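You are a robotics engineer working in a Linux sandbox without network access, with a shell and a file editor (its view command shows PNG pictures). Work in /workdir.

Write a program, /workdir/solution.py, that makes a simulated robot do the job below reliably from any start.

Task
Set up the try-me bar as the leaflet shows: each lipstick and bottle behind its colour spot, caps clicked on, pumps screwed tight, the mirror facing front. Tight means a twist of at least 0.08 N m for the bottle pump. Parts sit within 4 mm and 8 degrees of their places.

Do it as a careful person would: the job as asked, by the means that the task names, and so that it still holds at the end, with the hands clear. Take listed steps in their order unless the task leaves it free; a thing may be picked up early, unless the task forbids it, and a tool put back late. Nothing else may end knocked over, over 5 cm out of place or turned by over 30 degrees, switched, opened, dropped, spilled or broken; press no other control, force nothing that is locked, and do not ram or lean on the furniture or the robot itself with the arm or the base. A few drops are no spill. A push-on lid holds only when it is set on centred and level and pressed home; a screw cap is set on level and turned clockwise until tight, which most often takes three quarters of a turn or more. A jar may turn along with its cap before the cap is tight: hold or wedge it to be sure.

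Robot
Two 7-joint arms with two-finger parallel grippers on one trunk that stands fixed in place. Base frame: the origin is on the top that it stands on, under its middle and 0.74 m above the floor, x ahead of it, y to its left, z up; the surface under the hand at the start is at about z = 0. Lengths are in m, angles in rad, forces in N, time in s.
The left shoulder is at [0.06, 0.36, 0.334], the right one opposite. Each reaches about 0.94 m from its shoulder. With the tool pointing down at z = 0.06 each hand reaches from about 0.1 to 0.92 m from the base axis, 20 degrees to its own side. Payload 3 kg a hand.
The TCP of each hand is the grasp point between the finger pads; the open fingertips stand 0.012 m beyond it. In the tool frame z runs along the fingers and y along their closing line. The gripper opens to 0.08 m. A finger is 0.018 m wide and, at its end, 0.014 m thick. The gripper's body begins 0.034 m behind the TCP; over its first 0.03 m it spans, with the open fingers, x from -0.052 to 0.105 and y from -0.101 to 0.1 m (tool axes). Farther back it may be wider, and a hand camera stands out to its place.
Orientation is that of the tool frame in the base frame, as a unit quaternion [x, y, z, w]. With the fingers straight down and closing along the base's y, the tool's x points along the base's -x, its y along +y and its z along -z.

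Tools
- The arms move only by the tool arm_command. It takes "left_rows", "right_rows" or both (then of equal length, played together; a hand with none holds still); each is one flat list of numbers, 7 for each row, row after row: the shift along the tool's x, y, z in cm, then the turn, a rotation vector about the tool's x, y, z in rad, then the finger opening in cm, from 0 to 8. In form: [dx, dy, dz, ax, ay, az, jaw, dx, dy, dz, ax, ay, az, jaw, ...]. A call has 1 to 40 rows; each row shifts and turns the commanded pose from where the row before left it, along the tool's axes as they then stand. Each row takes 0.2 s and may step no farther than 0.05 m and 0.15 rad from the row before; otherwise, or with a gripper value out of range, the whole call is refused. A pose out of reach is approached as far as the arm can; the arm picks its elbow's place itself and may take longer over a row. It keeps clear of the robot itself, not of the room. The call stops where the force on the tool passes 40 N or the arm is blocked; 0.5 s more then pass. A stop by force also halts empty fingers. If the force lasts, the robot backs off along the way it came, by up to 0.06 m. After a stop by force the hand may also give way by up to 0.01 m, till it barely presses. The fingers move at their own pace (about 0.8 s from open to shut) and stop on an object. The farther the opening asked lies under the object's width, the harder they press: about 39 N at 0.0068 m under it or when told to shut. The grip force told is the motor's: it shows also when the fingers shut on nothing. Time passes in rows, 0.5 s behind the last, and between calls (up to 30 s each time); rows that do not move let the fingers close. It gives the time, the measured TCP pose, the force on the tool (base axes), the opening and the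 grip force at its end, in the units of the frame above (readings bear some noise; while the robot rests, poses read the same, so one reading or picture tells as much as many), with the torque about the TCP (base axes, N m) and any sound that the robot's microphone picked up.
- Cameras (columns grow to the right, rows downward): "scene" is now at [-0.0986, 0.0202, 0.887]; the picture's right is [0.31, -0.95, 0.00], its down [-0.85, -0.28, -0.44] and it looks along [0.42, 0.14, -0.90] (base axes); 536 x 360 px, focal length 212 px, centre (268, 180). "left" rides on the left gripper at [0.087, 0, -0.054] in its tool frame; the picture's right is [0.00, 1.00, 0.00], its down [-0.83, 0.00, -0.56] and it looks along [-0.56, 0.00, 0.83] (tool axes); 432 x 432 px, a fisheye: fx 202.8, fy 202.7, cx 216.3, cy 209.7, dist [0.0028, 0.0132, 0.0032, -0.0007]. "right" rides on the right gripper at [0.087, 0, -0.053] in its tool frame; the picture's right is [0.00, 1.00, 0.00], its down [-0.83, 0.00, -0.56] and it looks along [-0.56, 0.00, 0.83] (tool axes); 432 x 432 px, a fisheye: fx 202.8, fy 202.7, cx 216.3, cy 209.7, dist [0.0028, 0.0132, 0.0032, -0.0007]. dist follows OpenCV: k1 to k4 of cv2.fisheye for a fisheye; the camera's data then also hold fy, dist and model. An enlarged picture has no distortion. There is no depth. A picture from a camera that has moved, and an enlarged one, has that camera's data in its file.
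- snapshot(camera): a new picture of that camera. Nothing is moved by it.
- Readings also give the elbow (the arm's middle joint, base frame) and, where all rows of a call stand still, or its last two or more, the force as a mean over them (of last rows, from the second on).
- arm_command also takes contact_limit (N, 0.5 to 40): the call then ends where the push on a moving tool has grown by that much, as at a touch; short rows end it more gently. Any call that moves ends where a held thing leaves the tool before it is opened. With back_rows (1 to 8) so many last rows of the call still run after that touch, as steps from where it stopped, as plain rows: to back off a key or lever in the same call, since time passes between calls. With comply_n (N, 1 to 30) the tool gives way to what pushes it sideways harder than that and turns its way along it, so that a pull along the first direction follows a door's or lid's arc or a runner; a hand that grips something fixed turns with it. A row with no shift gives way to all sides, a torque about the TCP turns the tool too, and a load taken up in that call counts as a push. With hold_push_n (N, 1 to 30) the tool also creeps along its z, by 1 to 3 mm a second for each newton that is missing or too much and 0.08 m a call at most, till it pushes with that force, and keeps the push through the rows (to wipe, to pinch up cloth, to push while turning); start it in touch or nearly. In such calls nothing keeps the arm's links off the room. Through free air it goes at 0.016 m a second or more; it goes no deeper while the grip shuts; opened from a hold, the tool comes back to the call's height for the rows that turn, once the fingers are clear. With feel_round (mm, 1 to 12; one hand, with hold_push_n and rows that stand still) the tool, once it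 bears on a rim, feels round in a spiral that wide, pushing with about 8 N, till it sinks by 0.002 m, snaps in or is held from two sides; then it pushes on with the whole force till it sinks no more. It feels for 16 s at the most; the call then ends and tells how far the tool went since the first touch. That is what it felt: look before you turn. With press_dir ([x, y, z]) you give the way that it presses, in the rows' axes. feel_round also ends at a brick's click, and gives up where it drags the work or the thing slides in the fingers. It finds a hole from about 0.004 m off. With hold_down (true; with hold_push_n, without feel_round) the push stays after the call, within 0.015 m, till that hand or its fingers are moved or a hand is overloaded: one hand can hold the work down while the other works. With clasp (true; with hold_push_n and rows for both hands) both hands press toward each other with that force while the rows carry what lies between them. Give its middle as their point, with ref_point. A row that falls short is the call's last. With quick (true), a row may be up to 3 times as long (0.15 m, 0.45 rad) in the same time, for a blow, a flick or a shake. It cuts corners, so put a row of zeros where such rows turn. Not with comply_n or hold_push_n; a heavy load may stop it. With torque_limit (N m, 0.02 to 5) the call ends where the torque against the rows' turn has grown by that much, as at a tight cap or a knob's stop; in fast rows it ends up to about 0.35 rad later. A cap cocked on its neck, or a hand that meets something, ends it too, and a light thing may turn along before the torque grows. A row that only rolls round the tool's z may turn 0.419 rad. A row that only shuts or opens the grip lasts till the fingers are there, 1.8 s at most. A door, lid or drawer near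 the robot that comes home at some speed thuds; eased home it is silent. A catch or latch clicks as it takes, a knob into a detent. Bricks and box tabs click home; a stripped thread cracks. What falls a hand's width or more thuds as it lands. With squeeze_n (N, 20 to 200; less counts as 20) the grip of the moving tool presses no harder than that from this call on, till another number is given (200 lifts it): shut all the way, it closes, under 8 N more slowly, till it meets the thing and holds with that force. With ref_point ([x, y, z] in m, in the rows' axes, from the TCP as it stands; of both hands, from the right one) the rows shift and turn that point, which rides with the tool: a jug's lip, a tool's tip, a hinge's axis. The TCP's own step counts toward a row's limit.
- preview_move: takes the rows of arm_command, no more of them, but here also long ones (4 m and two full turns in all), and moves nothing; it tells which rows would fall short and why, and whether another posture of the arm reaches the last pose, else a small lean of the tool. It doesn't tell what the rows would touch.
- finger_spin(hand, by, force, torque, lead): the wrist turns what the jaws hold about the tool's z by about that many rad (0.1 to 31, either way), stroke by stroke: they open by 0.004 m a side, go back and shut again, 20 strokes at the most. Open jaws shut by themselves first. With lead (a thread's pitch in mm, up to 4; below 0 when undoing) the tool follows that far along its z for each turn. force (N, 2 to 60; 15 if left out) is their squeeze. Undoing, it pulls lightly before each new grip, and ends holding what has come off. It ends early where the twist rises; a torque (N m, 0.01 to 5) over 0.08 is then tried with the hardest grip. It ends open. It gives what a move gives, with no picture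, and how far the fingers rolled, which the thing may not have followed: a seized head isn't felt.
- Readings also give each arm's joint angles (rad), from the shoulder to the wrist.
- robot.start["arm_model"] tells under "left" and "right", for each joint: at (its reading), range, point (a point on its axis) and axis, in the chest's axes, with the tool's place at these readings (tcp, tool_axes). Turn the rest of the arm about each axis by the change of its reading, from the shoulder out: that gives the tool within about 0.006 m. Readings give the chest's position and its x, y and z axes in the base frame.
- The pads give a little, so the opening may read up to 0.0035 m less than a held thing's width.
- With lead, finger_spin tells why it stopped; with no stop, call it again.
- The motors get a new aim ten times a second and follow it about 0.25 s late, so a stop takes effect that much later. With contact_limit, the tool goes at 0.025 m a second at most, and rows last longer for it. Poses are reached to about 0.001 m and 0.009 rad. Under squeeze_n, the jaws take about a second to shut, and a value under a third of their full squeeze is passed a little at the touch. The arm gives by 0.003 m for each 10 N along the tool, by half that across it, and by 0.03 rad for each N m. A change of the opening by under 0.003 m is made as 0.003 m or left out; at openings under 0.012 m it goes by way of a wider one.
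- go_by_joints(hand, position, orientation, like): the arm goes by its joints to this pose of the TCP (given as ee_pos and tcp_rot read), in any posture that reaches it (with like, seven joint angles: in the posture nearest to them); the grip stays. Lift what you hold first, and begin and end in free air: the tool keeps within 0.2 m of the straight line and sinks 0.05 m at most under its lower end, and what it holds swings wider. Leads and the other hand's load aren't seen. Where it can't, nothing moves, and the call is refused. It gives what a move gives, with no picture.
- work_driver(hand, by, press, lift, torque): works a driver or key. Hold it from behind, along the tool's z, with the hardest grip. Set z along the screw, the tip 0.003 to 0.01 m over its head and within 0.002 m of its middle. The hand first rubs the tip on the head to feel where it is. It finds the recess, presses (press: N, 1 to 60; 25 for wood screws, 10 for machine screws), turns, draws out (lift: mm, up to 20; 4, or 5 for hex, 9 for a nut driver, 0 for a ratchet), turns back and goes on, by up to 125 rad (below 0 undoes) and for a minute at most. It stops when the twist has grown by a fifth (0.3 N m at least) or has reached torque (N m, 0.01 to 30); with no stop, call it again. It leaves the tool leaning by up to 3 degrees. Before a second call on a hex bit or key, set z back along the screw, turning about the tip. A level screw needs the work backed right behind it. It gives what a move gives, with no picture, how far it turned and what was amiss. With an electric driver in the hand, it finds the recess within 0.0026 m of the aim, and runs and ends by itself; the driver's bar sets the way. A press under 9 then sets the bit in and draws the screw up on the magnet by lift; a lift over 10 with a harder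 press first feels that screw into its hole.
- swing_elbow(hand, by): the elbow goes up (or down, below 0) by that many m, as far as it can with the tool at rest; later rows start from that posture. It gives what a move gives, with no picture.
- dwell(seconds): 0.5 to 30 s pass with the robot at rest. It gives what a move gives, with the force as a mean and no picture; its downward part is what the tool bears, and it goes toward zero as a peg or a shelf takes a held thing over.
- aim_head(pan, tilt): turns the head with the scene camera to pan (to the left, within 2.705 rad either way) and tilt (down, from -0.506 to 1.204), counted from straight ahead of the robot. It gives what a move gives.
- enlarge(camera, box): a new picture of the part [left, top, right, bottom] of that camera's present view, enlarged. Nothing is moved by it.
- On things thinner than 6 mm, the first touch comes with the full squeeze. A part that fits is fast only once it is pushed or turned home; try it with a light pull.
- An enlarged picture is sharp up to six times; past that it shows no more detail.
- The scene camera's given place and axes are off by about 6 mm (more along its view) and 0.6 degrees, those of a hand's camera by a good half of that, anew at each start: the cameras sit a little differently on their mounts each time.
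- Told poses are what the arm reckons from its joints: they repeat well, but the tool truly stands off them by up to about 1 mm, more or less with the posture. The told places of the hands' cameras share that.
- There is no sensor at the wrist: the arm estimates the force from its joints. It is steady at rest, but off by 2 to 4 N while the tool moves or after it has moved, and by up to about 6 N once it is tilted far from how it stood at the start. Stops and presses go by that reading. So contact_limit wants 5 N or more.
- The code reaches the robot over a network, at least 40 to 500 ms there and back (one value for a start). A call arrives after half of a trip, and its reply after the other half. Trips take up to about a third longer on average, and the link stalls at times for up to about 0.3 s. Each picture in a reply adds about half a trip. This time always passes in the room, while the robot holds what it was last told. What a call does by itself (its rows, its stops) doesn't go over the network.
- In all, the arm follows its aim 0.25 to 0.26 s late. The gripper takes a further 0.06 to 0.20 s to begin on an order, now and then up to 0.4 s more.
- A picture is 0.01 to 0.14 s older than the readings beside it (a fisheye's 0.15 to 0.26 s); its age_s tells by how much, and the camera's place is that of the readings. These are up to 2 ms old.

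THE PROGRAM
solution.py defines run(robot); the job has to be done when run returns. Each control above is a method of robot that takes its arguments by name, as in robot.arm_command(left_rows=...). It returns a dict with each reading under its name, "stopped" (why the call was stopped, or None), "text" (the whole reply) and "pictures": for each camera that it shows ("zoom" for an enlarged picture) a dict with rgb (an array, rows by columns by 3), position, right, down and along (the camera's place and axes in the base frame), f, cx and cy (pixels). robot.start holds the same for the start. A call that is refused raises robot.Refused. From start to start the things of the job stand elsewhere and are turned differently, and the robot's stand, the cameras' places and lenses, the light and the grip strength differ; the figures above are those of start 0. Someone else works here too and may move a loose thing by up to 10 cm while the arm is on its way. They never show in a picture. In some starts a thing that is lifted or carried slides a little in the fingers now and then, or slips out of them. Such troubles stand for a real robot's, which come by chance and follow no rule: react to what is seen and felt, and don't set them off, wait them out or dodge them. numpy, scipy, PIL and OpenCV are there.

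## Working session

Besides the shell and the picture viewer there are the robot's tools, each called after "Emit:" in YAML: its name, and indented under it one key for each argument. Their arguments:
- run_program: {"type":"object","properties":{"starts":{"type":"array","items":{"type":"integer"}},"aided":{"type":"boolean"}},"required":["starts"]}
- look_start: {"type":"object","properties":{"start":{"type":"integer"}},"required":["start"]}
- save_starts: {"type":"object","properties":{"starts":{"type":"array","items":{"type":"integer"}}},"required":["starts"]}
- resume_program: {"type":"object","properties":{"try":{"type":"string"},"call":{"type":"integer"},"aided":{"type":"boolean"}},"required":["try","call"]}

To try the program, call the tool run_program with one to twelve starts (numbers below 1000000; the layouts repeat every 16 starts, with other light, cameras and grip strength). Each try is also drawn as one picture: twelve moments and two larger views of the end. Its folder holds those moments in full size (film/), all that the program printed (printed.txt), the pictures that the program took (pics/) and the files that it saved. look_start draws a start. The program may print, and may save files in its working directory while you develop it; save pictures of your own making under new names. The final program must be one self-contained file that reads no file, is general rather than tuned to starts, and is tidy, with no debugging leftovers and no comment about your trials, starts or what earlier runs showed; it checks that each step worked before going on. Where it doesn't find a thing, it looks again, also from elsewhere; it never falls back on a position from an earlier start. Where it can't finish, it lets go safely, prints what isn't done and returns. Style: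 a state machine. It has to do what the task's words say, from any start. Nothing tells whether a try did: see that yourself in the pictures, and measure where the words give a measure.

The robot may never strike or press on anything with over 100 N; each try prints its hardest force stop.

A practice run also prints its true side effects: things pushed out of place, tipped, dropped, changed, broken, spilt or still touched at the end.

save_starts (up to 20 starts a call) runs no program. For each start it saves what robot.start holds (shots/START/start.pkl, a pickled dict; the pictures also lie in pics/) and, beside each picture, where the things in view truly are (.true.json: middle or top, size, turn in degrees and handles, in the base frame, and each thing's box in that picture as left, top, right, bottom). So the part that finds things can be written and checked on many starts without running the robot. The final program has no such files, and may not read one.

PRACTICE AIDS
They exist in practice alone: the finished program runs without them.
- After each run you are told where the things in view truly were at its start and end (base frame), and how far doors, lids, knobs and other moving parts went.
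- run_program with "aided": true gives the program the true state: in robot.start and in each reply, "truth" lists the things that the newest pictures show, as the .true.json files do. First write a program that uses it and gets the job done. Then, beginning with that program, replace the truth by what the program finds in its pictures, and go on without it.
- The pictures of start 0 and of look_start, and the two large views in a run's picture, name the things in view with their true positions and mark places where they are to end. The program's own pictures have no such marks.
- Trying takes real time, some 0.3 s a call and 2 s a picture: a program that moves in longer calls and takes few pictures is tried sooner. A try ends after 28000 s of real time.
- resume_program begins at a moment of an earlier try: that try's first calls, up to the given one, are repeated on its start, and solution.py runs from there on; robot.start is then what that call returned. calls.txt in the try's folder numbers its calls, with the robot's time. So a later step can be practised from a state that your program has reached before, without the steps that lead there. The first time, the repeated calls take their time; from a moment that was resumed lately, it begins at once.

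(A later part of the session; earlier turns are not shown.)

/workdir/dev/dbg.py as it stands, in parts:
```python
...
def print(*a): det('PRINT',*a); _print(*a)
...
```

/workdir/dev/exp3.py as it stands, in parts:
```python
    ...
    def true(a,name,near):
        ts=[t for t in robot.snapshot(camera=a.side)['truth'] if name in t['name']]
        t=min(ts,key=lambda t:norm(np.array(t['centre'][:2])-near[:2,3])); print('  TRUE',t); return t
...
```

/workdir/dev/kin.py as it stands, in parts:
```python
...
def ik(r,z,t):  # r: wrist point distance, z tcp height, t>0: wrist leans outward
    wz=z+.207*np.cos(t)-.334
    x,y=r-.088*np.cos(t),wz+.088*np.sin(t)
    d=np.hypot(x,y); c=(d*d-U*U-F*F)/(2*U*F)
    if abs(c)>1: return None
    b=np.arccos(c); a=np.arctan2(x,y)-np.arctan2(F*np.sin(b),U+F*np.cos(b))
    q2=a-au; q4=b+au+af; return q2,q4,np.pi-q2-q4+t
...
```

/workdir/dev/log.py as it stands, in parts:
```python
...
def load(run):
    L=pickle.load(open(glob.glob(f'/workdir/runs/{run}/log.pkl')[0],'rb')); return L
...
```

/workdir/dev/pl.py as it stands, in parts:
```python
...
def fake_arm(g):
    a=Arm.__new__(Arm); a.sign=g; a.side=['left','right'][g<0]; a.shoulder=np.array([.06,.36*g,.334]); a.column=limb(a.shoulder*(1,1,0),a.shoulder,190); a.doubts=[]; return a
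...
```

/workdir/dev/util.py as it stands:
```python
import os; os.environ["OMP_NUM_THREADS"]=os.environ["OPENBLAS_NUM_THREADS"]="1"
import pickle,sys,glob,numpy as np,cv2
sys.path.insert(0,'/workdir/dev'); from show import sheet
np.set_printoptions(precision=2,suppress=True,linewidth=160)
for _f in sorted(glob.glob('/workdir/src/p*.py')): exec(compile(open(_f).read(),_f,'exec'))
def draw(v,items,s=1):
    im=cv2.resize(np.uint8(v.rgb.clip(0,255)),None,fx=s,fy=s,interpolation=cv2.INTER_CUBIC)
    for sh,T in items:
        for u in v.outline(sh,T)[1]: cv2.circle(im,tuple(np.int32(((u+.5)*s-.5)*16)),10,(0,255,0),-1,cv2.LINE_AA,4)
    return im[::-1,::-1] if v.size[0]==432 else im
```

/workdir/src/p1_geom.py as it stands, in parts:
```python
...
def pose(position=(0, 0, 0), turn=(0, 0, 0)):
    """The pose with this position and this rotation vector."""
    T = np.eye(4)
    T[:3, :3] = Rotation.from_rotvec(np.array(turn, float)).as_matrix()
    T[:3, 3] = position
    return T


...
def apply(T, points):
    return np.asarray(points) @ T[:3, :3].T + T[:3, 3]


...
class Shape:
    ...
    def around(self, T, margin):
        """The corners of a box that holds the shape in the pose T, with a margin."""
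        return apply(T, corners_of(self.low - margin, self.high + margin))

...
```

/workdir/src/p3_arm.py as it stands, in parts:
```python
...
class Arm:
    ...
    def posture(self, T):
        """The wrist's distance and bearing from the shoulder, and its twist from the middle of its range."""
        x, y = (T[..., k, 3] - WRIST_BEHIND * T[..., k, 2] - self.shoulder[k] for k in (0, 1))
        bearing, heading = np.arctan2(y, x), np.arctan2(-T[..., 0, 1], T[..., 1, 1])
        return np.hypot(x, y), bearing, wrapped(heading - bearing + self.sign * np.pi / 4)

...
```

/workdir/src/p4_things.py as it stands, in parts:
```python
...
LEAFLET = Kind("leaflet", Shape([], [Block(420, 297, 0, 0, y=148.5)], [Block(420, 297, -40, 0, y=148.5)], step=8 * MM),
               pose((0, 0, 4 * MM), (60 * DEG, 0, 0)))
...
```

```bash
cd /workdir/dev; cat > cross.py <<'E'
import sys,glob,pickle,re,numpy as np
sys.path.insert(0,'/workdir')
import matplotlib; matplotlib.use('Agg')
E
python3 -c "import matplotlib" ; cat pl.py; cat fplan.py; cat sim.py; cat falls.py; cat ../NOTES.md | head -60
```

```text
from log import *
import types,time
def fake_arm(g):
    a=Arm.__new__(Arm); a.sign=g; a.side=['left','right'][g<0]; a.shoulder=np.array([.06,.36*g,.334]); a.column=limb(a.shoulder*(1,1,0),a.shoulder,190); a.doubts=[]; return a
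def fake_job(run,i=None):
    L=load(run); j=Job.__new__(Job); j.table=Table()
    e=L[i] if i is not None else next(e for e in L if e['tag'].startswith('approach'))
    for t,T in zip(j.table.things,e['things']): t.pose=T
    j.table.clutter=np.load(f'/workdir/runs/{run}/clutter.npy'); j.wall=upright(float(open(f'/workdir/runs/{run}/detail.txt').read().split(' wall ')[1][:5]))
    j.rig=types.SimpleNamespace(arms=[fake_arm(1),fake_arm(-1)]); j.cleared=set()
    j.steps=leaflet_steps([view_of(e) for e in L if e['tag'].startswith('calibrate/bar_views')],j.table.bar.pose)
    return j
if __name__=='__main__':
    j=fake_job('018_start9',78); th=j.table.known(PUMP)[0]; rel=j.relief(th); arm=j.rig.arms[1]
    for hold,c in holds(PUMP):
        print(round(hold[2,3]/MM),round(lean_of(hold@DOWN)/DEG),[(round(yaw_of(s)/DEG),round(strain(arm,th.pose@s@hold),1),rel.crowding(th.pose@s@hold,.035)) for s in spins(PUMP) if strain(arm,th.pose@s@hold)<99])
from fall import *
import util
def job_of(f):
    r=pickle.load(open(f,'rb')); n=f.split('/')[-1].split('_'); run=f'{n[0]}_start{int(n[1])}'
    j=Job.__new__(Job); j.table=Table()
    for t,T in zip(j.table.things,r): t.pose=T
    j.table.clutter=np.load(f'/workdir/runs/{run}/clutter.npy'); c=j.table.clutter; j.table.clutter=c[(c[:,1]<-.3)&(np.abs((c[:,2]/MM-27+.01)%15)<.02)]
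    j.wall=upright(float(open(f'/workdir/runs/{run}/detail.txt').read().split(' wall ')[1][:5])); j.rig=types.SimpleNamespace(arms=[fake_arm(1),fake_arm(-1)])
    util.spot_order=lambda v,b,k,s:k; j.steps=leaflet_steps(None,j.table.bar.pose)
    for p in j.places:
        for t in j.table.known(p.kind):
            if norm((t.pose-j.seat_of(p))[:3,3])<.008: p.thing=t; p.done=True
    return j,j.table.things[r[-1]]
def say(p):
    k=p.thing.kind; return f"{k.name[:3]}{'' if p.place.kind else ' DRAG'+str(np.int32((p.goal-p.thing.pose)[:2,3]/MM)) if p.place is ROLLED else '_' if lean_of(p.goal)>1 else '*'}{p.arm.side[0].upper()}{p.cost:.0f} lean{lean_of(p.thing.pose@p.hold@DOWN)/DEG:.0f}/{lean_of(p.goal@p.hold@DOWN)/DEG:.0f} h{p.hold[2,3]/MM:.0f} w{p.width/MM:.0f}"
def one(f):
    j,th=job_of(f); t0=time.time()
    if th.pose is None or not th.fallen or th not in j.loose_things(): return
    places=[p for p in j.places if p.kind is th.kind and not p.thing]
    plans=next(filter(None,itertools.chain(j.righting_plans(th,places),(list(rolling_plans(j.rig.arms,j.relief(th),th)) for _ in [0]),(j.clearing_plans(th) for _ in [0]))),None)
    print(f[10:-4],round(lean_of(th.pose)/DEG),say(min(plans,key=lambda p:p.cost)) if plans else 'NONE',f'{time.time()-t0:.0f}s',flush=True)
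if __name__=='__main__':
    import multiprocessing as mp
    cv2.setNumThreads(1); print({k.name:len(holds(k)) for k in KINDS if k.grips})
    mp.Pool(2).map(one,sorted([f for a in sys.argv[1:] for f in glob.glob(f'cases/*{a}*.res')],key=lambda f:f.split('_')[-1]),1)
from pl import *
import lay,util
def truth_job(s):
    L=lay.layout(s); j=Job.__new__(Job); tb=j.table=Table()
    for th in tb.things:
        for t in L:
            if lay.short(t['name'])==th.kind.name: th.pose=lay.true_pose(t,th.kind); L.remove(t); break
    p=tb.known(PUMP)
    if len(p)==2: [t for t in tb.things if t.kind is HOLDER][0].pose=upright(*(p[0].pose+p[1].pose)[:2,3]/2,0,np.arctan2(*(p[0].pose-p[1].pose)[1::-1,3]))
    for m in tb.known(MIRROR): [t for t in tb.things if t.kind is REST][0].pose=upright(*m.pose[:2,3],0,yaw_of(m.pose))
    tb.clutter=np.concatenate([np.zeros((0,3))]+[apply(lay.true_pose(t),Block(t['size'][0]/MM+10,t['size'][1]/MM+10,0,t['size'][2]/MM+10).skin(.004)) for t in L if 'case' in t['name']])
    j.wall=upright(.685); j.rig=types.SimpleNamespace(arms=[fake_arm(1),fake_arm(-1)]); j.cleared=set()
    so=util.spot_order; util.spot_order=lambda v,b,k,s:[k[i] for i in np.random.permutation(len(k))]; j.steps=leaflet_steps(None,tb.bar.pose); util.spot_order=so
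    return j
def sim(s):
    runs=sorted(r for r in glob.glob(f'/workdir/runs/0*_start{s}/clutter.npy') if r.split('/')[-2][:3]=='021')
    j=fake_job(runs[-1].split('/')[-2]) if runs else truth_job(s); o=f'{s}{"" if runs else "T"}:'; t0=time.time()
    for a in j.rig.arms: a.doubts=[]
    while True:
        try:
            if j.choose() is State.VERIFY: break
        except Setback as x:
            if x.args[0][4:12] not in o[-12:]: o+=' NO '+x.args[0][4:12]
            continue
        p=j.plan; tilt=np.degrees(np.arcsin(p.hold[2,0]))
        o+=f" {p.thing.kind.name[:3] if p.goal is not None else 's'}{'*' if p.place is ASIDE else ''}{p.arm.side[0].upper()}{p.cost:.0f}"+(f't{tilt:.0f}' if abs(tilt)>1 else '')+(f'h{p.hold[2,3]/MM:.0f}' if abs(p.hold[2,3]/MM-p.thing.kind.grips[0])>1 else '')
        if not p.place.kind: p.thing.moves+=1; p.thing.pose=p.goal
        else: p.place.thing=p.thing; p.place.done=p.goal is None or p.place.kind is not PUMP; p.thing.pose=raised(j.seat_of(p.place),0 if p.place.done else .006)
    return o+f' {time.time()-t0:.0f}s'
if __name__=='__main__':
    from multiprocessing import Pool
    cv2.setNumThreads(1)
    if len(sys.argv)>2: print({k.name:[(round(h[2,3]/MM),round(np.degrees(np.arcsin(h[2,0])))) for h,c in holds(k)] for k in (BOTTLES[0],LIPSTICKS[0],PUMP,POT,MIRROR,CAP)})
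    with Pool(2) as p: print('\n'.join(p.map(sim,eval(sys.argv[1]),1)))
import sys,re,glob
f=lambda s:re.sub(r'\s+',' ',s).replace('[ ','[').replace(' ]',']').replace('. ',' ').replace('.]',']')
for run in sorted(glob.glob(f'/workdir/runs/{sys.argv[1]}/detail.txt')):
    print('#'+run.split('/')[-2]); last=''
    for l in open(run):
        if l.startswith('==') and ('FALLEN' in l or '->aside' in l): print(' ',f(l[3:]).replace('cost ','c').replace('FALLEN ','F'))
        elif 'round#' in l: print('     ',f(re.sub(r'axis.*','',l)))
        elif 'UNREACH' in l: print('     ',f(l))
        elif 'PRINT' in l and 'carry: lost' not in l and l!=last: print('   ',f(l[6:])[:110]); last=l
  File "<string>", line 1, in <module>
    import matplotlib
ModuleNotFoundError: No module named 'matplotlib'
```

```bash
cd /workdir; grep -n "blocked" runs/024_start35/detail.txt | head -3 | cut -c1-50; n=$(grep -n "blocked" runs/024_start35/detail.txt | head -1 | cut -d: -f1); sed -n "$((n-14)),\$p" runs/024_start35/detail.txt | grep -v "seen#\|TRUE\|PRINT" | cut -c1-230 | head -90
```

```text
426:    t=2470.1 r {} p=[ 509.5 -287.   135. ] F=[
427:PRINT carry: the right arm did not get there (
429:    t=2472.7 r {} p=[ 508.2 -285.1  135.3] F=[
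survey t=2370.5 wall 0.686 bar[349  49] lea[474 123] pec[387  97] buf[384 163] rub[316 147] cor[320  81] pet[323  15] plu[326 -50] pum[ 275 -182] pum[387  97] pum[384 163] mir[424 339] mir[389 461] swa[394 -60] cap[142 127] cap LO
  round#254+4 cap lead [ 505 -309   22] like 0.59 at [ 511.5 -327.8   11.4] lean 93 axis [ 0.29 -0.96 -0.05] cpu 2
== t=2404.4 cap->bed right cost 98.0 h16 tilt42 w20 at [ 506. -308.] cpu 21.5 FALLEN 93 lean 45/48 to [ 528. -264.   10.]
  close#259 reach share 0.72 [ 0.4 -0.3  0.4][-0. -0.  0.]
    t=2462.2 r {'contact': 6} p=[ 510.8 -324.1   18.7] F=[-0.4, 0.8, 1.6] o=30.2/0.0  
    t=2465.4 r {'squeeze': 25} p=[ 510.8 -324.1   18.7] F=[-0.6, 0.8, 1.5] o=20.2/21.4  
  grip#260 [ 0.1 -0.1 -0.3][ 0. -0. -0.]
    t=2470.1 r {} p=[ 509.5 -287.   135. ] F=[4.7, -0.1, 2.2] o=20.2/21.0 stopped in row 16 (right hand): the arm was blocked (hand on something outside); the commanded pose is now the measured one ['the right wrist leant on somet
    t=2471.2 r {'squeeze': 25} p=[ 509.5 -287.4  134.9] F=[0.5, 1.5, 1.6] o=20.2/21.4  ['the right wrist leant on something, up to 9 N', 'hardest press of base, trunk or arm so far: 211 N']
    t=2472.7 r {} p=[ 508.2 -285.1  135.3] F=[0.4, 1.2, 1.6] o=20.2/21.2 stopped in row 4 (right hand): the arm was blocked (hand on something outside); the commanded pose is now the measured one ['the right wrist leant on somethi
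    t=2473.9 r {'squeeze': 25} p=[ 508.2 -285.2  135.3] F=[0.5, 1.2, 1.7] o=20.2/21.4  ['the right wrist leant on something, up to 6 N', 'hardest press of base, trunk or arm so far: 211 N']
    t=2478.2 r {} p=[ 511.  -323.8   58.2] F=[0.2, -0.3, 1.9] o=20.2/21.2  ['the right wrist leant on something, up to 6 N', 'hardest press of base, trunk or arm so far: 211 N']
      true-nominal (cam,y,up) [-0.6 -0.  -0.5] tilt 90 nominal tilt 93.1
  load#261 [-1.4 -0.2  1.4][ 0. -0. -0.]
    t=2480.2 r {} p=[ 510.5 -323.9   44. ] F=[0.1, -0.6, 1.6] o=20.2/21.4  ['hardest press of base, trunk or arm so far: 211 N']
    t=2481.7 r {'contact': 6} p=[ 510.2 -323.8   36.2] F=[0.2, 0.8, 2.2] o=20.2/21.0  ['hardest press of base, trunk or arm so far: 211 N']
    t=2482.9 r {} p=[ 510.2 -323.9   36.3] F=[0.3, 0.8, 2.2] o=20.2/21.7  ['hardest press of base, trunk or arm so far: 211 N']
    t=2483.9 r {} p=[ 510.2 -323.9   36.3] F=[0.2, 0.8, 2.3] o=20.2/20.9  ['hardest press of base, trunk or arm so far: 211 N']
    t=2484.8 r {} p=[ 510.6 -324.    36.5] F=[0.2, 0.9, 2.4] o=20.2/21.2  ['hardest press of base, trunk or arm so far: 211 N']
    t=2488.1 r {'contact': 6} p=[ 511.6 -323.8   18.6] F=[-0.4, 1.0, 1.7] o=20.2/21.3 TOUCH ['hardest press of base, trunk or arm so far: 211 N']
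  short -2.1
    t=2489.5 r {'squeeze': 200} p=[ 510.4 -323.7   18.4] F=[-0.4, 0.8, 0.7] o=30.1/0.1  ['hardest press of base, trunk or arm so far: 211 N']
    t=2491.1 r {} p=[ 510.8 -323.7   78.6] F=[-2.0, 0.9, 0.8] o=30.1/0.1  ['hardest press of base, trunk or arm so far: 211 N']
    t=2499.2 r {} p=[ 503.2 -278.5  209.6] F=[0.4, 2.3, 1.3] o=30.1/0.0  ['hardest press of base, trunk or arm so far: 211 N']
    t=2502.9 r {} p=[ 465.7 -310.9  210. ] F=[-0.6, 1.8, 1.6] o=30.1/0.1  ['hardest press of base, trunk or arm so far: 211 N']
    t=2506.8 r {} p=[ 473.5 -359.8  209.7] F=[0.5, 1.7, 2.2] o=30.1/0.1  ['hardest press of base, trunk or arm so far: 211 N']
    t=2510.6 r {} p=[ 520.8 -376.8  210.2] F=[-1.5, 2.2, 3.1] o=30.1/0.1  ['hardest press of base, trunk or arm so far: 211 N']
  round#262+4 cap lead [ 512 -327   11] like 0.51 at [ 509.  -328.7   11. ] lean 92 axis [ 0.29 -0.96 -0.03] cpu 2
== t=2510.6 cap->bed right cost 126.0 h16 tilt42 w20 at [ 503. -309.] cpu 22.2 FALLEN 92 lean 46/48 to [ 528. -264.   10.]
    t=2544.8 r {} p=[ 540.5 -377.9  449.3] F=[-1.0, 1.2, 2.8] o=30.1/0.1  ['hardest press of base, trunk or arm so far: 211 N']
    t=2551.0 r {} p=[ 507.9 -324.2  279.5] F=[-1.3, -1.3, 2.6] o=30.1/0.1  ['hardest press of base, trunk or arm so far: 211 N']
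    t=2554.2 r {} p=[ 506.8 -325.    63.2] F=[-0.7, 0.3, 1.0] o=30.1/0.0  ['hardest press of base, trunk or arm so far: 211 N']
  close#267 reach share 0.72 [ 0.3 -0.5  0.3][ 0.5  0.  -0.5]
    t=2555.8 r {} p=[ 507.6 -325.    63. ] F=[-1.0, 0.5, 1.8] o=30.1/0.0  ['hardest press of base, trunk or arm so far: 211 N']
    t=2556.8 r {} p=[ 508.6 -324.9   64. ] F=[-1.2, -0.5, 1.6] o=30.1/0.1  ['hardest press of base, trunk or arm so far: 211 N']
    t=2562.2 r {'contact': 6} p=[ 507.6 -325.2   19.8] F=[-0.5, -0.3, 0.4] o=30.1/0.0  ['hardest press of base, trunk or arm so far: 211 N']
    t=2563.3 r {} p=[ 507.5 -325.2   19.9] F=[-0.7, -0.4, 0.3] o=30.1/0.1  ['hardest press of base, trunk or arm so far: 211 N']
    t=2564.3 r {} p=[ 509.  -324.8   18.9] F=[-0.6, -0.1, 1.0] o=30.1/0.1  ['hardest press of base, trunk or arm so far: 211 N']
    t=2565.3 r {} p=[ 508.7 -324.9   18.7] F=[0.2, 0.5, 0.3] o=30.1/0.1  ['hardest press of base, trunk or arm so far: 211 N']
    t=2567.3 r {'squeeze': 25} p=[ 508.7 -324.9   18.6] F=[0.2, 0.6, 0.2] o=19.9/22.1  ['hardest press of base, trunk or arm so far: 211 N']
  grip#268 [ 0.  -0.1 -0.1][-0. -0.  0.]
    t=2572.0 r {} p=[ 508.3 -286.7  141. ] F=[0.0, 2.4, 2.2] o=19.9/21.4 stopped in row 16 (right hand): the arm was blocked (hand on something outside); the commanded pose is now the measured one ['the right wrist leant on someth
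    t=2573.2 r {'squeeze': 25} p=[ 508.1 -286.7  141. ] F=[0.2, 2.5, 1.9] o=19.9/21.8  ['the right wrist leant on something, up to 8 N', 'hardest press of base, trunk or arm so far: 220 N']
    t=2574.7 r {} p=[ 507.  -284.1  141.1] F=[-0.3, 2.8, 2.1] o=19.9/22.0 stopped in row 4 (right hand): the arm was blocked (hand on something outside); the commanded pose is now the measured one ['the right wrist leant on someth
    t=2575.9 r {'squeeze': 25} p=[ 507.1 -284.1  141.1] F=[-0.2, 2.7, 2.0] o=19.9/22.1  ['the right wrist leant on something, up to 6 N', 'hardest press of base, trunk or arm so far: 220 N']
    t=2580.1 r {} p=[ 509.  -325.6   58. ] F=[0.6, -0.6, 1.1] o=19.9/21.2  ['the right wrist leant on something, up to 5 N', 'hardest press of base, trunk or arm so far: 220 N']
      true-nominal (cam,y,up) [-1.6  0.2 -0.4] tilt 90 nominal tilt 91.2
  load#269 [ 0.3 -0.1  0.3][-0. -0.  0.]
    t=2582.2 r {} p=[ 509.  -324.8   41.9] F=[-1.8, 0.7, 1.2] o=19.9/21.6  ['hardest press of base, trunk or arm so far: 220 N']
    t=2584.0 r {'contact': 6} p=[ 508.3 -324.9   33.9] F=[-1.1, 1.5, 1.6] o=19.9/21.3  ['hardest press of base, trunk or arm so far: 220 N']
    t=2585.1 r {} p=[ 508.4 -324.9   34.1] F=[-1.4, 1.3, 1.6] o=19.9/21.4  ['hardest press of base, trunk or arm so far: 220 N']
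    t=2587.9 r {'contact': 6} p=[ 509.1 -324.3   18.7] F=[-0.8, 1.1, 2.5] o=19.9/21.4 TOUCH ['hardest press of base, trunk or arm so far: 220 N']
  short 0.1
    t=2589.3 r {'squeeze': 200} p=[ 509.1 -324.3   18.6] F=[-0.9, 0.9, 2.2] o=31.0/0.0  ['hardest press of base, trunk or arm so far: 220 N']
    t=2590.9 r {} p=[ 508.2 -324.8   78.6] F=[-0.6, 0.5, 0.9] o=31.0/0.0  ['hardest press of base, trunk or arm so far: 220 N']
    t=2599.0 r {} p=[ 501.4 -279.8  209.4] F=[0.5, 1.0, 0.9] o=31.0/0.1  ['hardest press of base, trunk or arm so far: 220 N']
    t=2602.8 r {} p=[ 463.3 -311.7  210.2] F=[1.8, 0.4, 1.5] o=31.0/0.1  ['hardest press of base, trunk or arm so far: 220 N']
    t=2606.6 r {} p=[ 471.8 -360.7  210.3] F=[0.9, 1.3, 2.3] o=31.0/0.1  ['hardest press of base, trunk or arm so far: 220 N']
    t=2610.4 r {} p=[ 518.4 -378.1  210.2] F=[-1.4, 2.4, 3.0] o=31.0/0.1  ['hardest press of base, trunk or arm so far: 220 N']
  round#270+4 cap lead [ 510 -328   11] like 0.53 at [ 510.  -327.9   10.6] lean 90 axis [ 0.32 -0.95 -0.01] cpu 2
== t=2610.4 cap->roll right cost 4.5 h20 tilt4 w20 at [ 503. -309.] cpu 2.8 FALLEN 90 lean 0/0 to [ 532. -299.   11.]
    t=2622.3 r {} p=[ 539.3 -378.1  450. ] F=[-1.7, 3.0, 0.5] o=31.0/0.0  ['hardest press of base, trunk or arm so far: 220 N']
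    t=2629.9 r {} p=[ 504.3 -329.3  279.8] F=[-0.3, 1.1, 3.2] o=0.0/27.8  ['hardest press of base, trunk or arm so far: 220 N']
    t=2633.1 r {} p=[ 504.6 -330.4   77.5] F=[1.5, 1.7, 2.8] o=0.0/27.2  ['hardest press of base, trunk or arm so far: 220 N']
  close#275 roll share 0.70 [ 0.  -0.6 -0. ][ 0.  -0.   1.7]
    t=2634.7 r {} p=[ 504.6 -329.3   77.9] F=[1.1, 1.5, 2.9] o=0.0/28.0  ['hardest press of base, trunk or arm so far: 220 N']
    t=2635.7 r {} p=[ 504.4 -329.3   79.1] F=[1.1, 1.6, 2.9] o=0.0/28.0  ['hardest press of base, trunk or arm so far: 220 N']
    t=2636.6 r {} p=[ 505.5 -329.    77.6] F=[0.0, 1.3, 3.0] o=0.0/27.7  ['hardest press of base, trunk or arm so far: 220 N']
    t=2642.6 r {'contact': 6} p=[ 505.7 -328.7   32.7] F=[0.0, 1.2, 2.1] o=0.0/28.2 TOUCH ['hardest press of base, trunk or arm so far: 220 N']
  short -0.4
    t=2646.1 r {'contact': 15} p=[ 533.9 -319.3   32.6] F=[0.0, 1.9, 4.5] o=0.0/28.0  ['hardest press of base, trunk or arm so far: 220 N']
    t=2647.7 r {} p=[ 533.7 -319.4   91.3] F=[0.5, 1.9, 1.6] o=0.0/28.1  ['hardest press of base, trunk or arm so far: 220 N']
    t=2656.6 r {} p=[ 529.  -270.5  210.9] F=[-0.8, 0.8, 1.1] o=0.0/27.9  ['hardest press of base, trunk or arm so far: 220 N']
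    t=2660.4 r {} p=[ 490.4 -302.3  210.3] F=[-0.5, 1.1, 1.9] o=0.0/27.9  ['hardest press of base, trunk or arm so far: 220 N']
    t=2664.2 r {} p=[ 498.4 -351.7  210.1] F=[-1.1, 1.0, 2.2] o=0.0/28.3  ['hardest press of base, trunk or arm so far: 220 N']
    t=2668.0 r {} p=[ 545.6 -368.7  210.2] F=[0.3, 1.8, 1.2] o=0.0/27.7  ['hardest press of base, trunk or arm so far: 220 N']
  round#276+4 cap lead [ 538 -318   10] like 0.48 at [ 539.4 -318.4   10.5] lean 90 axis [ 0.32 -0.95 -0.  ] cpu 2
== t=2668.0 cap->aside right cost 41.4 h32 tilt58 w20 at [ 533. -299.] cpu 7.2 FALLEN 90 lean 32/58 to [ 528. -244.    0.]
    t=2685.0 r {} p=[ 538.7 -369.9  449.7] F=[1.3, 2.1, 1.3] o=0.0/29.0  ['hardest press of base, trunk or arm so far: 220 N']
    t=2686.5 r {} p=[ 528.9 -254.9  449.3] F=[-0.1, 0.3, 2.1] o=0.0/27.9  ['hardest press of base, trunk or arm so far: 220 N']
    t=2692.3 r {} p=[ 541.7 -330.   280.3] F=[0.8, 2.0, 2.2] o=30.0/0.1  ['hardest press of base, trunk or arm so far: 220 N']
    t=2695.4 r {} p=[ 541.3 -330.3   63.1] F=[-1.0, 2.7, 2.5] o=30.0/0.1  ['hardest press of base, trunk or arm so far: 220 N']
  close#281 reach share 0.80 [-1.2  0.4  0.7][ 0.8 -0.   1.2]
    t=2697.0 r {} p=[ 540.4 -329.3   63.5] F=[-0.2, 2.2, 3.0] o=30.0/0.0  ['hardest press of base, trunk or arm so far: 220 N']
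    t=2697.9 r {} p=[ 542.1 -328.3   63.1] F=[-0.1, 2.0, 2.1] o=30.0/0.0  ['hardest press of base, trunk or arm so far: 220 N']
    t=2703.3 r {'contact': 6} p=[ 541.6 -327.5   17.5] F=[0.7, 2.3, 3.2] o=30.0/0.1  ['hardest press of base, trunk or arm so far: 220 N']
    t=2704.5 r {} p=[ 541.6 -327.3   17.7] F=[0.8, 2.2, 3.2] o=30.0/0.0  ['hardest press of base, trunk or arm so far: 220 N']
    t=2705.5 r {} p=[ 542.4 -328.3   18.3] F=[1.0, 1.7, 3.0] o=30.0/0.0  ['hardest press of base, trunk or arm so far: 220 N']
    t=2707.5 r {'squeeze': 25} p=[ 542.2 -328.4   18. ] F=[0.7, 2.3, 3.2] o=20.3/21.4  ['hardest press of base, trunk or arm so far: 220 N']
  grip#282 [ 0.3 -0.  -0.4][0. 0. 0.]
```

```bash
cd /workdir; cat dev/kin.py | head -40; cat dev/log.py | head -40; grep -n "forearm" runs/024_start35/detail.txt | cut -c1-420; n=$(grep -n "forearm" runs/024_start35/detail.txt | head -1 | cut -d: -f1); sed -n "$((n-4)),$((n+22))p" runs/024_start35/detail.txt | sed 's/\[.hardest.*//' | cut -c1-200; grep -l "leant" runs/02*/detail.txt; grep -h "leant" runs/02[1-4]*/detail.txt | sed 's/.*\[.the/the/' | cut -c1-60 | sort | uniq -c
```

```text
import numpy as np
np.set_printoptions(precision=3,suppress=True,linewidth=160)
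U,F=np.hypot(.316,.0825),np.hypot(.384,.0825); au,af=np.arctan2(.0825,.316),np.arctan2(.0825,.384)
def ik(r,z,t):  # r: wrist point distance, z tcp height, t>0: wrist leans outward
    wz=z+.207*np.cos(t)-.334
    x,y=r-.088*np.cos(t),wz+.088*np.sin(t)
    d=np.hypot(x,y); c=(d*d-U*U-F*F)/(2*U*F)
    if abs(c)>1: return None
    b=np.arccos(c); a=np.arctan2(x,y)-np.arctan2(F*np.sin(b),U+F*np.cos(b))
    q2=a-au; q4=b+au+af; return q2,q4,np.pi-q2-q4+t
print(ik(.4914,.2544,0))
for t in (-60,-48,-36,-24,-12,0,12,24,36,48,60):
    o=[]
    for z in(.015,.03,.06,.1,.13,.2,.28):
        ok=[r for r in np.arange(.1,.9,.002) if (q:=ik(r,z,np.radians(t))) and abs(q[0])<1.72 and .55<q[1]<3.03 and -.57<q[2]<3.12]
        o.append(f"{min(ok):.3f}-{max(ok):.2f}")
    print(t,*o)
from util import *
KINDS=[t.kind for t in Table().things]
def load(run):
    L=pickle.load(open(glob.glob(f'/workdir/runs/{run}/log.pkl')[0],'rb')); return L
def view_of(e,screens=True):
    v=View(dict(e['pic'],rgb=cv2.imdecode(e['pic']['rgb'],1)),e['mend'],e['white'])
    if 'tool' in e: v.screens=[(Shape(hand_shape(round(e['opening']/MM)).drawn),e['tool'])]
    return v
def items(e):
    it=[(k.shape,T) for k,T in zip(KINDS,e['things']) if T is not None]
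    if e['in_hand'] is not None and 'tool' in e: it.append((KINDS[e['thing']].shape,e['tool']@e['in_hand']))
    return it
if __name__=='__main__':
    ims=[];lab=[]
    for spec in sys.argv[1].split(';'):
        run,ix=spec.split(':',1); L=load(run)
        for i in eval(ix,{'L':L,'tag':lambda t:[i for i,e in enumerate(L) if t in e['tag']]}):
            ims.append(draw(view_of(L[i]),items(L[i]) if len(sys.argv)<5 else [],float(sys.argv[3]))); lab.append(f"{i} {L[i]['tag']}")
    sheet(ims,'/workdir/v/a.png',int(sys.argv[2]),1,lab)
519:    t=2716.3 r {} p=[ 522.2 -240.9   77.7] F=[-1.0, -0.5, -0.3] o=20.3/21.3 stopped in row 2 (right hand): the arm was blocked (forearm on something outside); the commanded pose is now the measured one ['the right forearm leant on something, up to 59 N', 'hardest press of base, trunk or arm so far: 220 N']
520:PRINT seat: the right arm did not get there (stopped in row 2 (right hand): the arm was blocked (forearm on something outside); the commanded pose is now the measured one)
525:    t=2722.2 r {} p=[ 521.3 -241.2   75.5] F=[-0.4, -0.7, -1.3] o=20.3/21.0 stopped in row 2 (right hand): the arm was blocked (forearm on something outside); the commanded pose is now the measured one ['the right forearm leant on something, up to 50 N', 'hardest press of base, trunk or arm so far: 220 N']
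526:PRINT seat: the right arm did not get there (stopped in row 2 (right hand): the arm was blocked (forearm on something outside); the commanded pose is now the measured one)
  grip#282 [ 0.3 -0.  -0.4][0. 0. 0.]
    t=2713.5 r {} p=[ 520.7 -240.3   71.4] F=[-1.9, 0.4, 0.7] o=20.3/21.3  
      true-nominal (cam,y,up) [-0.8  0.5  0.2] tilt 0 nominal tilt 0.2
  load#283 [-2.8 -0.2  1.7][-0.  0.  0.]
    t=2716.3 r {} p=[ 522.2 -240.9   77.7] F=[-1.0, -0.5, -0.3] o=20.3/21.3 stopped in row 2 (right hand): the arm was blocked (forearm on something outside); the commanded pose is now the measured on
PRINT seat: the right arm did not get there (stopped in row 2 (right hand): the arm was blocked (forearm on something outside); the commanded pose is now the measured one)
    t=2717.5 r {'squeeze': 25} p=[ 522.3 -241.    77.7] F=[-1.0, -0.6, -0.3] o=20.3/20.9  
    t=2719.4 r {} p=[ 521.2 -240.8   71.2] F=[-0.8, -1.2, 0.0] o=20.3/20.8  
      true-nominal (cam,y,up) [-0.2  0.3  0.4] tilt 0 nominal tilt 0.1
  load#284 [0.  0.1 0. ][-0.  0.  0.]
    t=2722.2 r {} p=[ 521.3 -241.2   75.5] F=[-0.4, -0.7, -1.3] o=20.3/21.0 stopped in row 2 (right hand): the arm was blocked (forearm on something outside); the commanded pose is now the measured on
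PRINT seat: the right arm did not get there (stopped in row 2 (right hand): the arm was blocked (forearm on something outside); the commanded pose is now the measured one)
    t=2723.3 r {'squeeze': 25} p=[ 521.4 -241.2   75.5] F=[-0.4, -0.7, -1.3] o=20.3/20.8  
    t=2728.8 r {} p=[ 542.6 -328.6   57.9] F=[0.1, 2.3, 2.6] o=20.2/20.9  
      true-nominal (cam,y,up) [0.7 0.6 0.9] tilt 90 nominal tilt 89.7
  load#285 [ 0.1 -0.2 -0.1][0. 0. 0.]
    t=2730.7 r {} p=[ 542.4 -328.9   42.5] F=[-0.4, 1.9, 2.5] o=20.2/21.4  
    t=2732.5 r {'contact': 6} p=[ 542.3 -328.4   33.8] F=[0.7, 2.7, 2.2] o=20.2/20.9  
    t=2733.7 r {} p=[ 542.2 -328.4   33.9] F=[0.7, 2.8, 2.2] o=20.2/21.4  
    t=2736.7 r {'contact': 6} p=[ 542.4 -328.7   17.8] F=[0.3, 0.3, 3.4] o=20.2/21.3 TOUCH 
  short -0.2
    t=2738.1 r {'squeeze': 200} p=[ 542.4 -328.7   17.7] F=[0.5, 0.7, 2.6] o=30.2/0.0  
    t=2739.6 r {} p=[ 542.3 -328.6   78. ] F=[0.4, 2.9, 2.7] o=30.2/0.0  
    t=2747.3 r {} p=[ 530.9 -269.   209.9] F=[0.8, 2.2, 1.8] o=30.2/0.1  
    t=2751.0 r {} p=[ 492.9 -300.8  209.8] F=[0.6, 2.0, 2.0] o=30.2/0.0  
    t=2754.8 r {} p=[ 501.3 -350.3  209.8] F=[-0.1, 1.6, 2.2] o=30.2/0.1  
    t=2758.5 r {} p=[ 548.1 -366.6  209.8] F=[-0.8, 2.5, 3.2] o=30.2/0.2  
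runs/024_start35/detail.txt
      1 the right forearm leant on something, up to 50 N', 'hardest 
      1 the right forearm leant on something, up to 59 N', 'hardest 
      1 the right wrist leant on something, up to 10 N', 'hardest pr
      1 the right wrist leant on something, up to 11 N', 'hardest pr
      1 the right wrist leant on something, up to 15 N', 'hardest pr
      1 the right wrist leant on something, up to 221 N', 'hardest p
      1 the right wrist leant on something, up to 230 N', 'hardest p
      1 the right wrist leant on something, up to 25 N', 'hardest pr
      1 the right wrist leant on something, up to 31 N', 'hardest pr
      1 the right wrist leant on something, up to 38 N', 'hardest pr
      1 the right wrist leant on something, up to 39 N', 'hardest pr
      1 the right wrist leant on something, up to 5 N', 'hardest pre
      4 the right wrist leant on something, up to 6 N', 'hardest pre
      2 the right wrist leant on something, up to 8 N', 'hardest pre
      1 the right wrist leant on something, up to 9 N', 'hardest pre
```

```bash
cd /workdir/dev; cat > fk.py <<'E'
from log import *
import pickle
AM=pickle.load(open(sorted(glob.glob('/workdir/shots/*/start.pkl'))[0],'rb'))['arm_model']
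def fk(side,q):
    m=AM[side]; T=pose((0,0,.3338)); out=[]
    for j,a in zip(m['joints'],q):
        p=np.array(j['point']); out.append((apply(T,p),T[:3,:3]@j['axis']))
        T=T@pose(p)@pose(turn=np.array(j['axis'])*(a-j['at']))@pose(-p)
    return out,apply(T,m['tcp'])
if __name__=='__main__':
    print(AM['right'])
    L=load('024_start35'); e=L[283]; r=e['readings']
    print(e['tool'],r['right_joint angles'],r['right_elbow'])
    o,t=fk('right',r['right_joint angles']); [print(*x) for x in o]; print(t)
    print(e['things'][1], LEAFLET.shape.around(e['things'][1],0))
E
python3 fk.py
```

```text
{'at': [0.28763, 0.23614, 0.07069, 1.82963, -0.01745, 1.07704, 0.36634], 'range': [[-2.86234, 2.86234], [-1.72788, 1.72788], [-2.86234, 2.86234], [0.10472, 3.03687], [-2.86234, 2.86234], [-0.57596, 3.12414], [-3.64774, 2.07694]], 'point': [[0.06, -0.36, 0.0], [0.06, -0.36, 0.0], [0.1309, -0.339, 0.3073], [0.2059, -0.3108, 0.288], [0.5588, -0.1775, 0.1785], [0.5588, -0.1775, 0.1785], [0.6409, -0.146, 0.0715]], 'axis': [[0.0, 0.0, 1.0], [-0.2837, 0.9589, 0.0], [0.2243, 0.0663, 0.9723], [-0.3487, 0.9371, 0.0165], [0.8223, 0.3144, -0.4743], [-0.3565, 0.9343, 0.0011], [-0.0008, 0.0009, -1.0]], 'slides': [False, False, False, False, False, False, False], 'tcp': [0.6409, -0.1459, -0.0285], 'tool_axes': [[-1.0, 0.0018, 0.0008], [0.0018, 1.0, 0.0009], [-0.0008, 0.0009, -1.0]]}
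[[ 0.47 -0.46  0.75  0.52]
 [-0.25 -0.89 -0.39 -0.24]
 [ 0.85 -0.   -0.53  0.07]
 [ 0.    0.    0.    1.  ]] [1.791, 1.251, -1.051, 2.676, 0.098, -0.358, -1.553] [0.0619, -0.039, 0.394]Traceback (most recent call last):
  File "/workdir/dev/fk.py", line 14, in <module>
    o,t=fk('right',r['right_joint angles']); [print(*x) for x in o]; print(t)
        ~~^^^^^^^^^^^^^^^^^^^^^^^^^^^^^^^^^
  File "/workdir/dev/fk.py", line 6, in fk
    for j,a in zip(m['joints'],q):
                   ~^^^^^^^^^^
KeyError: 'joints'
```

```bash
cd /workdir/dev; cat > cross.py <<'E'
from pl import *
import re
A={'left':fake_arm(1),'right':fake_arm(-1)}
ok=[];bad=[]
for d in sorted(glob.glob('/workdir/runs/02[0-4]*/detail.txt')):
    run=d.split('/')[-2]
    for e in load(run):
        if e['tag']=='approach':
            a=A[e['hand']]; p=a.posture(e['tool'])
            if -a.sign*p[1]>1.0: ok.append((round(-a.sign*p[1],2),round(p[0],2),e['hand'][0]))
    ls=open(d).read().split('\n')
    for i,l in enumerate(ls):
        if 'UNREACH' in l and i>2 and 'UNREACH' in ls[i-2]:
            p=[float(x) for x in l.split('[')[1].split(']')[0].split()]; h=l.split()[1]
            bad.append((round(-A[h].sign*p[1],2),p[0],h[0],ls[i-1].split(': ')[2][:30]))
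        elif 'UNREACH' in l and not (i+2<len(ls) and 'UNREACH' in ls[i+2]): print(run,l,ls[i-1].split('(')[1][:50])
print(' '.join(f'{a}/{b}{c}' for a,b,c in sorted(set(ok))))
print(' '.join(f'{a}/{b}{c}'+('' if 'other' in d else d) for a,b,c,d in sorted(set(bad))))
E
python3 cross.py
```

```text
023_start16   UNREACHABLE right [ 0.49  1.17 -2.04] rows 20 row 19: the arm would meet the robot's body; short
023_start16   UNREACHABLE left [ 0.37 -1.02  1.98] rows 19 row 18: the arm would meet the robot's body; short
024_start32   UNREACHABLE left [ 0.36 -1.02  1.98] rows 21 row 20: the arm would meet the robot's body; short
024_start34   UNREACHABLE right [ 0.38  1.27 -2.1 ] rows 22 row 21: the arm would meet the robot's body; short
024_start34   UNREACHABLE right [ 0.55  1.34 -2.43] rows 22 row 21: the arm would meet the robot's body; short
1.0/0.35l 1.01/0.35l 1.01/0.38r 1.01/0.39r 1.02/0.36l 1.02/0.74l 1.03/0.73l 1.04/0.36l 1.04/0.38l 1.04/0.44l 1.04/0.63l 1.05/0.36l 1.05/0.38r 1.05/0.7l 1.06/0.32r 1.06/0.36l 1.06/0.37r 1.06/0.38l 1.06/0.38r 1.08/0.34l 1.08/0.38l 1.09/0.35l 1.09/0.37r 1.09/0.44l 1.1/0.34l 1.11/0.36l 1.12/0.33l 1.12/0.6l 1.12/0.67l 1.12/0.69l 1.13/0.38l 1.13/0.68r 1.14/0.34l 1.14/0.38l 1.14/0.39l 1.14/0.6l 1.14/0.68r 1.15/0.32r 1.15/0.63l 1.16/0.35l 1.16/0.61r 1.16/0.64l 1.16/0.69r 1.16/0.71r 1.17/0.35r 1.17/0.48r 1.17/0.55l 1.17/0.6l 1.17/0.66l 1.17/0.69r 1.18/0.35l 1.18/0.35r 1.18/0.36l 1.18/0.64r 1.18/0.65r 1.18/0.66l 1.18/0.67l 1.18/0.74r 1.19/0.36l 1.19/0.38r 1.19/0.53l 1.19/0.56r 1.19/0.6l 1.19/0.63r 1.19/0.64r 1.19/0.65l 1.19/0.71r 1.19/0.74l 1.19/0.74r 1.2/0.34l 1.2/0.35r 1.2/0.58r 1.2/0.6l 1.2/0.6r 1.2/0.61l 1.2/0.62l 1.2/0.67r 1.2/0.73l 1.21/0.34l 1.21/0.37l 1.21/0.52l 1.21/0.61l 1.21/0.62l 1.21/0.66l 1.21/0.66r 1.21/0.73l 1.21/0.75l 1.21/0.75r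 1.22/0.66r 1.23/0.66l 1.23/0.67l 1.24/0.36l 1.24/0.58r 1.24/0.63r 1.24/0.67l 1.24/0.71r 1.25/0.39l 1.25/0.49r 1.25/0.52l 1.25/0.53r 1.25/0.75r 1.26/0.41l 1.26/0.53r 1.26/0.57r 1.26/0.59r 1.26/0.6r 1.26/0.61r 1.26/0.63r 1.26/0.71r 1.26/0.72l 1.27/0.36r 1.27/0.52l 1.27/0.66l 1.28/0.35r 1.28/0.36r 1.28/0.49r 1.28/0.5l 1.28/0.54r 1.28/0.57l 1.29/0.48r 1.29/0.54r 1.29/0.56r 1.29/0.59l 1.29/0.62r 1.3/0.46r 1.3/0.52r 1.3/0.62r 1.3/0.64r 1.31/0.38l 1.31/0.4r 1.31/0.44r 1.31/0.48r 1.31/0.52r 1.31/0.58l 1.31/0.58r 1.32/0.54r 1.32/0.55r 1.32/0.58l 1.33/0.47l 1.33/0.48r 1.33/0.5r 1.33/0.53l 1.33/0.55r 1.33/0.56l 1.34/0.45r 1.34/0.54r 1.34/0.58l 1.35/0.45r 1.35/0.52r 1.36/0.41l 1.36/0.5l 1.36/0.52l 1.37/0.45r 1.38/0.45r 1.38/0.59r 1.4/0.46r 1.4/0.49r 1.4/0.5r 1.43/0.5r 1.44/0.32r 1.44/0.44l 1.45/0.45r
1.15/0.67r 1.18/0.64r 1.18/0.7r 1.21/0.75l 1.23/0.66l 1.24/0.66r 1.24/0.67l 1.24/0.69r 1.24/0.74l 1.25/0.74l 1.25/0.75r 1.26/0.66r 1.26/0.71r 1.26/0.72l 1.27/0.66l 1.27/0.66r 1.27/0.74l 1.28/0.6r 1.28/0.74r 1.29/0.59l 1.29/0.76l 1.3/0.75r 1.31/0.65r 1.32/0.6l 1.33/0.57r 1.34/0.72r 1.39/0.61l 1.41/0.57r
```

```bash
cd /workdir; ls runs/024_start35 runs/024_start35/film; python3 - <<'E'
import cv2,glob,numpy as np
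ims=[cv2.imread(sorted(glob.glob(f'/workdir/runs/024_start{s}/film/*'))[6]) for s in (32,33,34,35,36,38)]
print(ims[0].shape)
ims=[cv2.resize(i,(480,360)) for i in ims]
cv2.imwrite('/workdir/v/a.png',np.vstack([np.hstack(ims[:3]),np.hstack(ims[3:])]))
E
```

```text
runs/024_start35:
calls.txt
clutter.npy
detail.txt
film
film.png
log.pkl
pics
printed.txt
solution.py

runs/024_start35/film:
00_0s.png
01_99s.png
02_314s.png
03_773s.png
04_1133s.png
05_1378s.png
06_1774s.png
07_2068s.png
08_2358s.png
09_2671s.png
10_2969s.png
11_3176s.png
(400, 640, 3)
```

View /workdir/v/a.png

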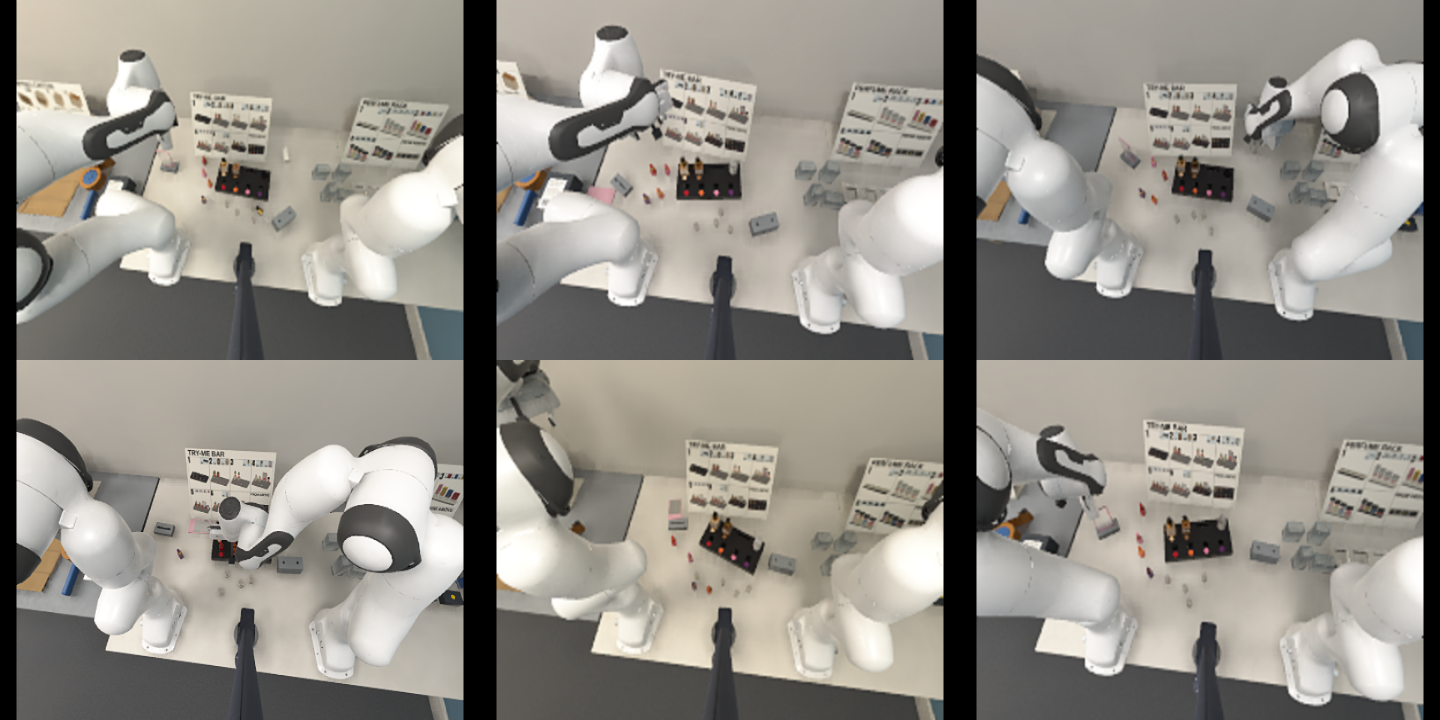

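```bash
cd /workdir/dev; python3 - <<'E'
import numpy as np
exec(open('kin.py').read().split('print(ik')[0])
for r,z in ((.48,.45),(.6,.45),(.66,.45),(.7,.45),(.72,.42)): print(r,z,np.round(ik(r,z,0),2))
E
cd ..; python3 - <<'E'
import json,glob
for s in sorted(glob.glob('/workdir/shots/*/pics/000_scene.true.json'))[:16]:
    d=json.load(open(s)); d=d if isinstance(d,list) else d.get('things',d)
    print(s.split('/')[3],[(t['name'][:14],[round(x,2) for x in t['centre']],round(t['foot_top_z'][1],2)) for t in d if t.get('foot_top_z',[0,0])[1]>.135])
E
```

```text
0.48 0.45 [-0.26  2.05  1.35]
0.6 0.45 [0.12 1.61 1.41]
0.66 0.45 [0.34 1.31 1.49]
0.7 0.45 [0.53 1.02 1.59]
0.72 0.42 [0.6  0.97 1.56]
0 [('try-me bar lea', [0.59, 0.13, 0.13], 0.27)]
1 [('try-me bar lea', [0.59, 0.14, 0.13], 0.27)]
10 [('try-me bar lea', [0.57, 0.08, 0.13], 0.27)]
11 [('try-me bar lea', [0.58, 0.05, 0.13], 0.27)]
12 [('try-me bar lea', [0.61, 0.06, 0.13], 0.27)]
13 [('try-me bar lea', [0.59, 0.11, 0.13], 0.27)]
14 [('try-me bar lea', [0.61, 0.11, 0.13], 0.27)]
15 [('try-me bar lea', [0.53, 0.07, 0.13], 0.27)]
2 []
3 [('try-me bar lea', [0.57, 0.13, 0.13], 0.27)]
4 [('try-me bar lea', [0.59, 0.03, 0.13], 0.27)]
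5 [('try-me bar lea', [0.58, 0.06, 0.13], 0.27)]
6 [('try-me bar lea', [0.64, 0.12, 0.13], 0.27)]
7 [('try-me bar lea', [0.58, -0.02, 0.13], 0.27)]
8 [('try-me bar lea', [0.61, 0.05, 0.13], 0.27)]
9 [('try-me bar lea', [0.59, -0.05, 0.13], 0.27)]
```

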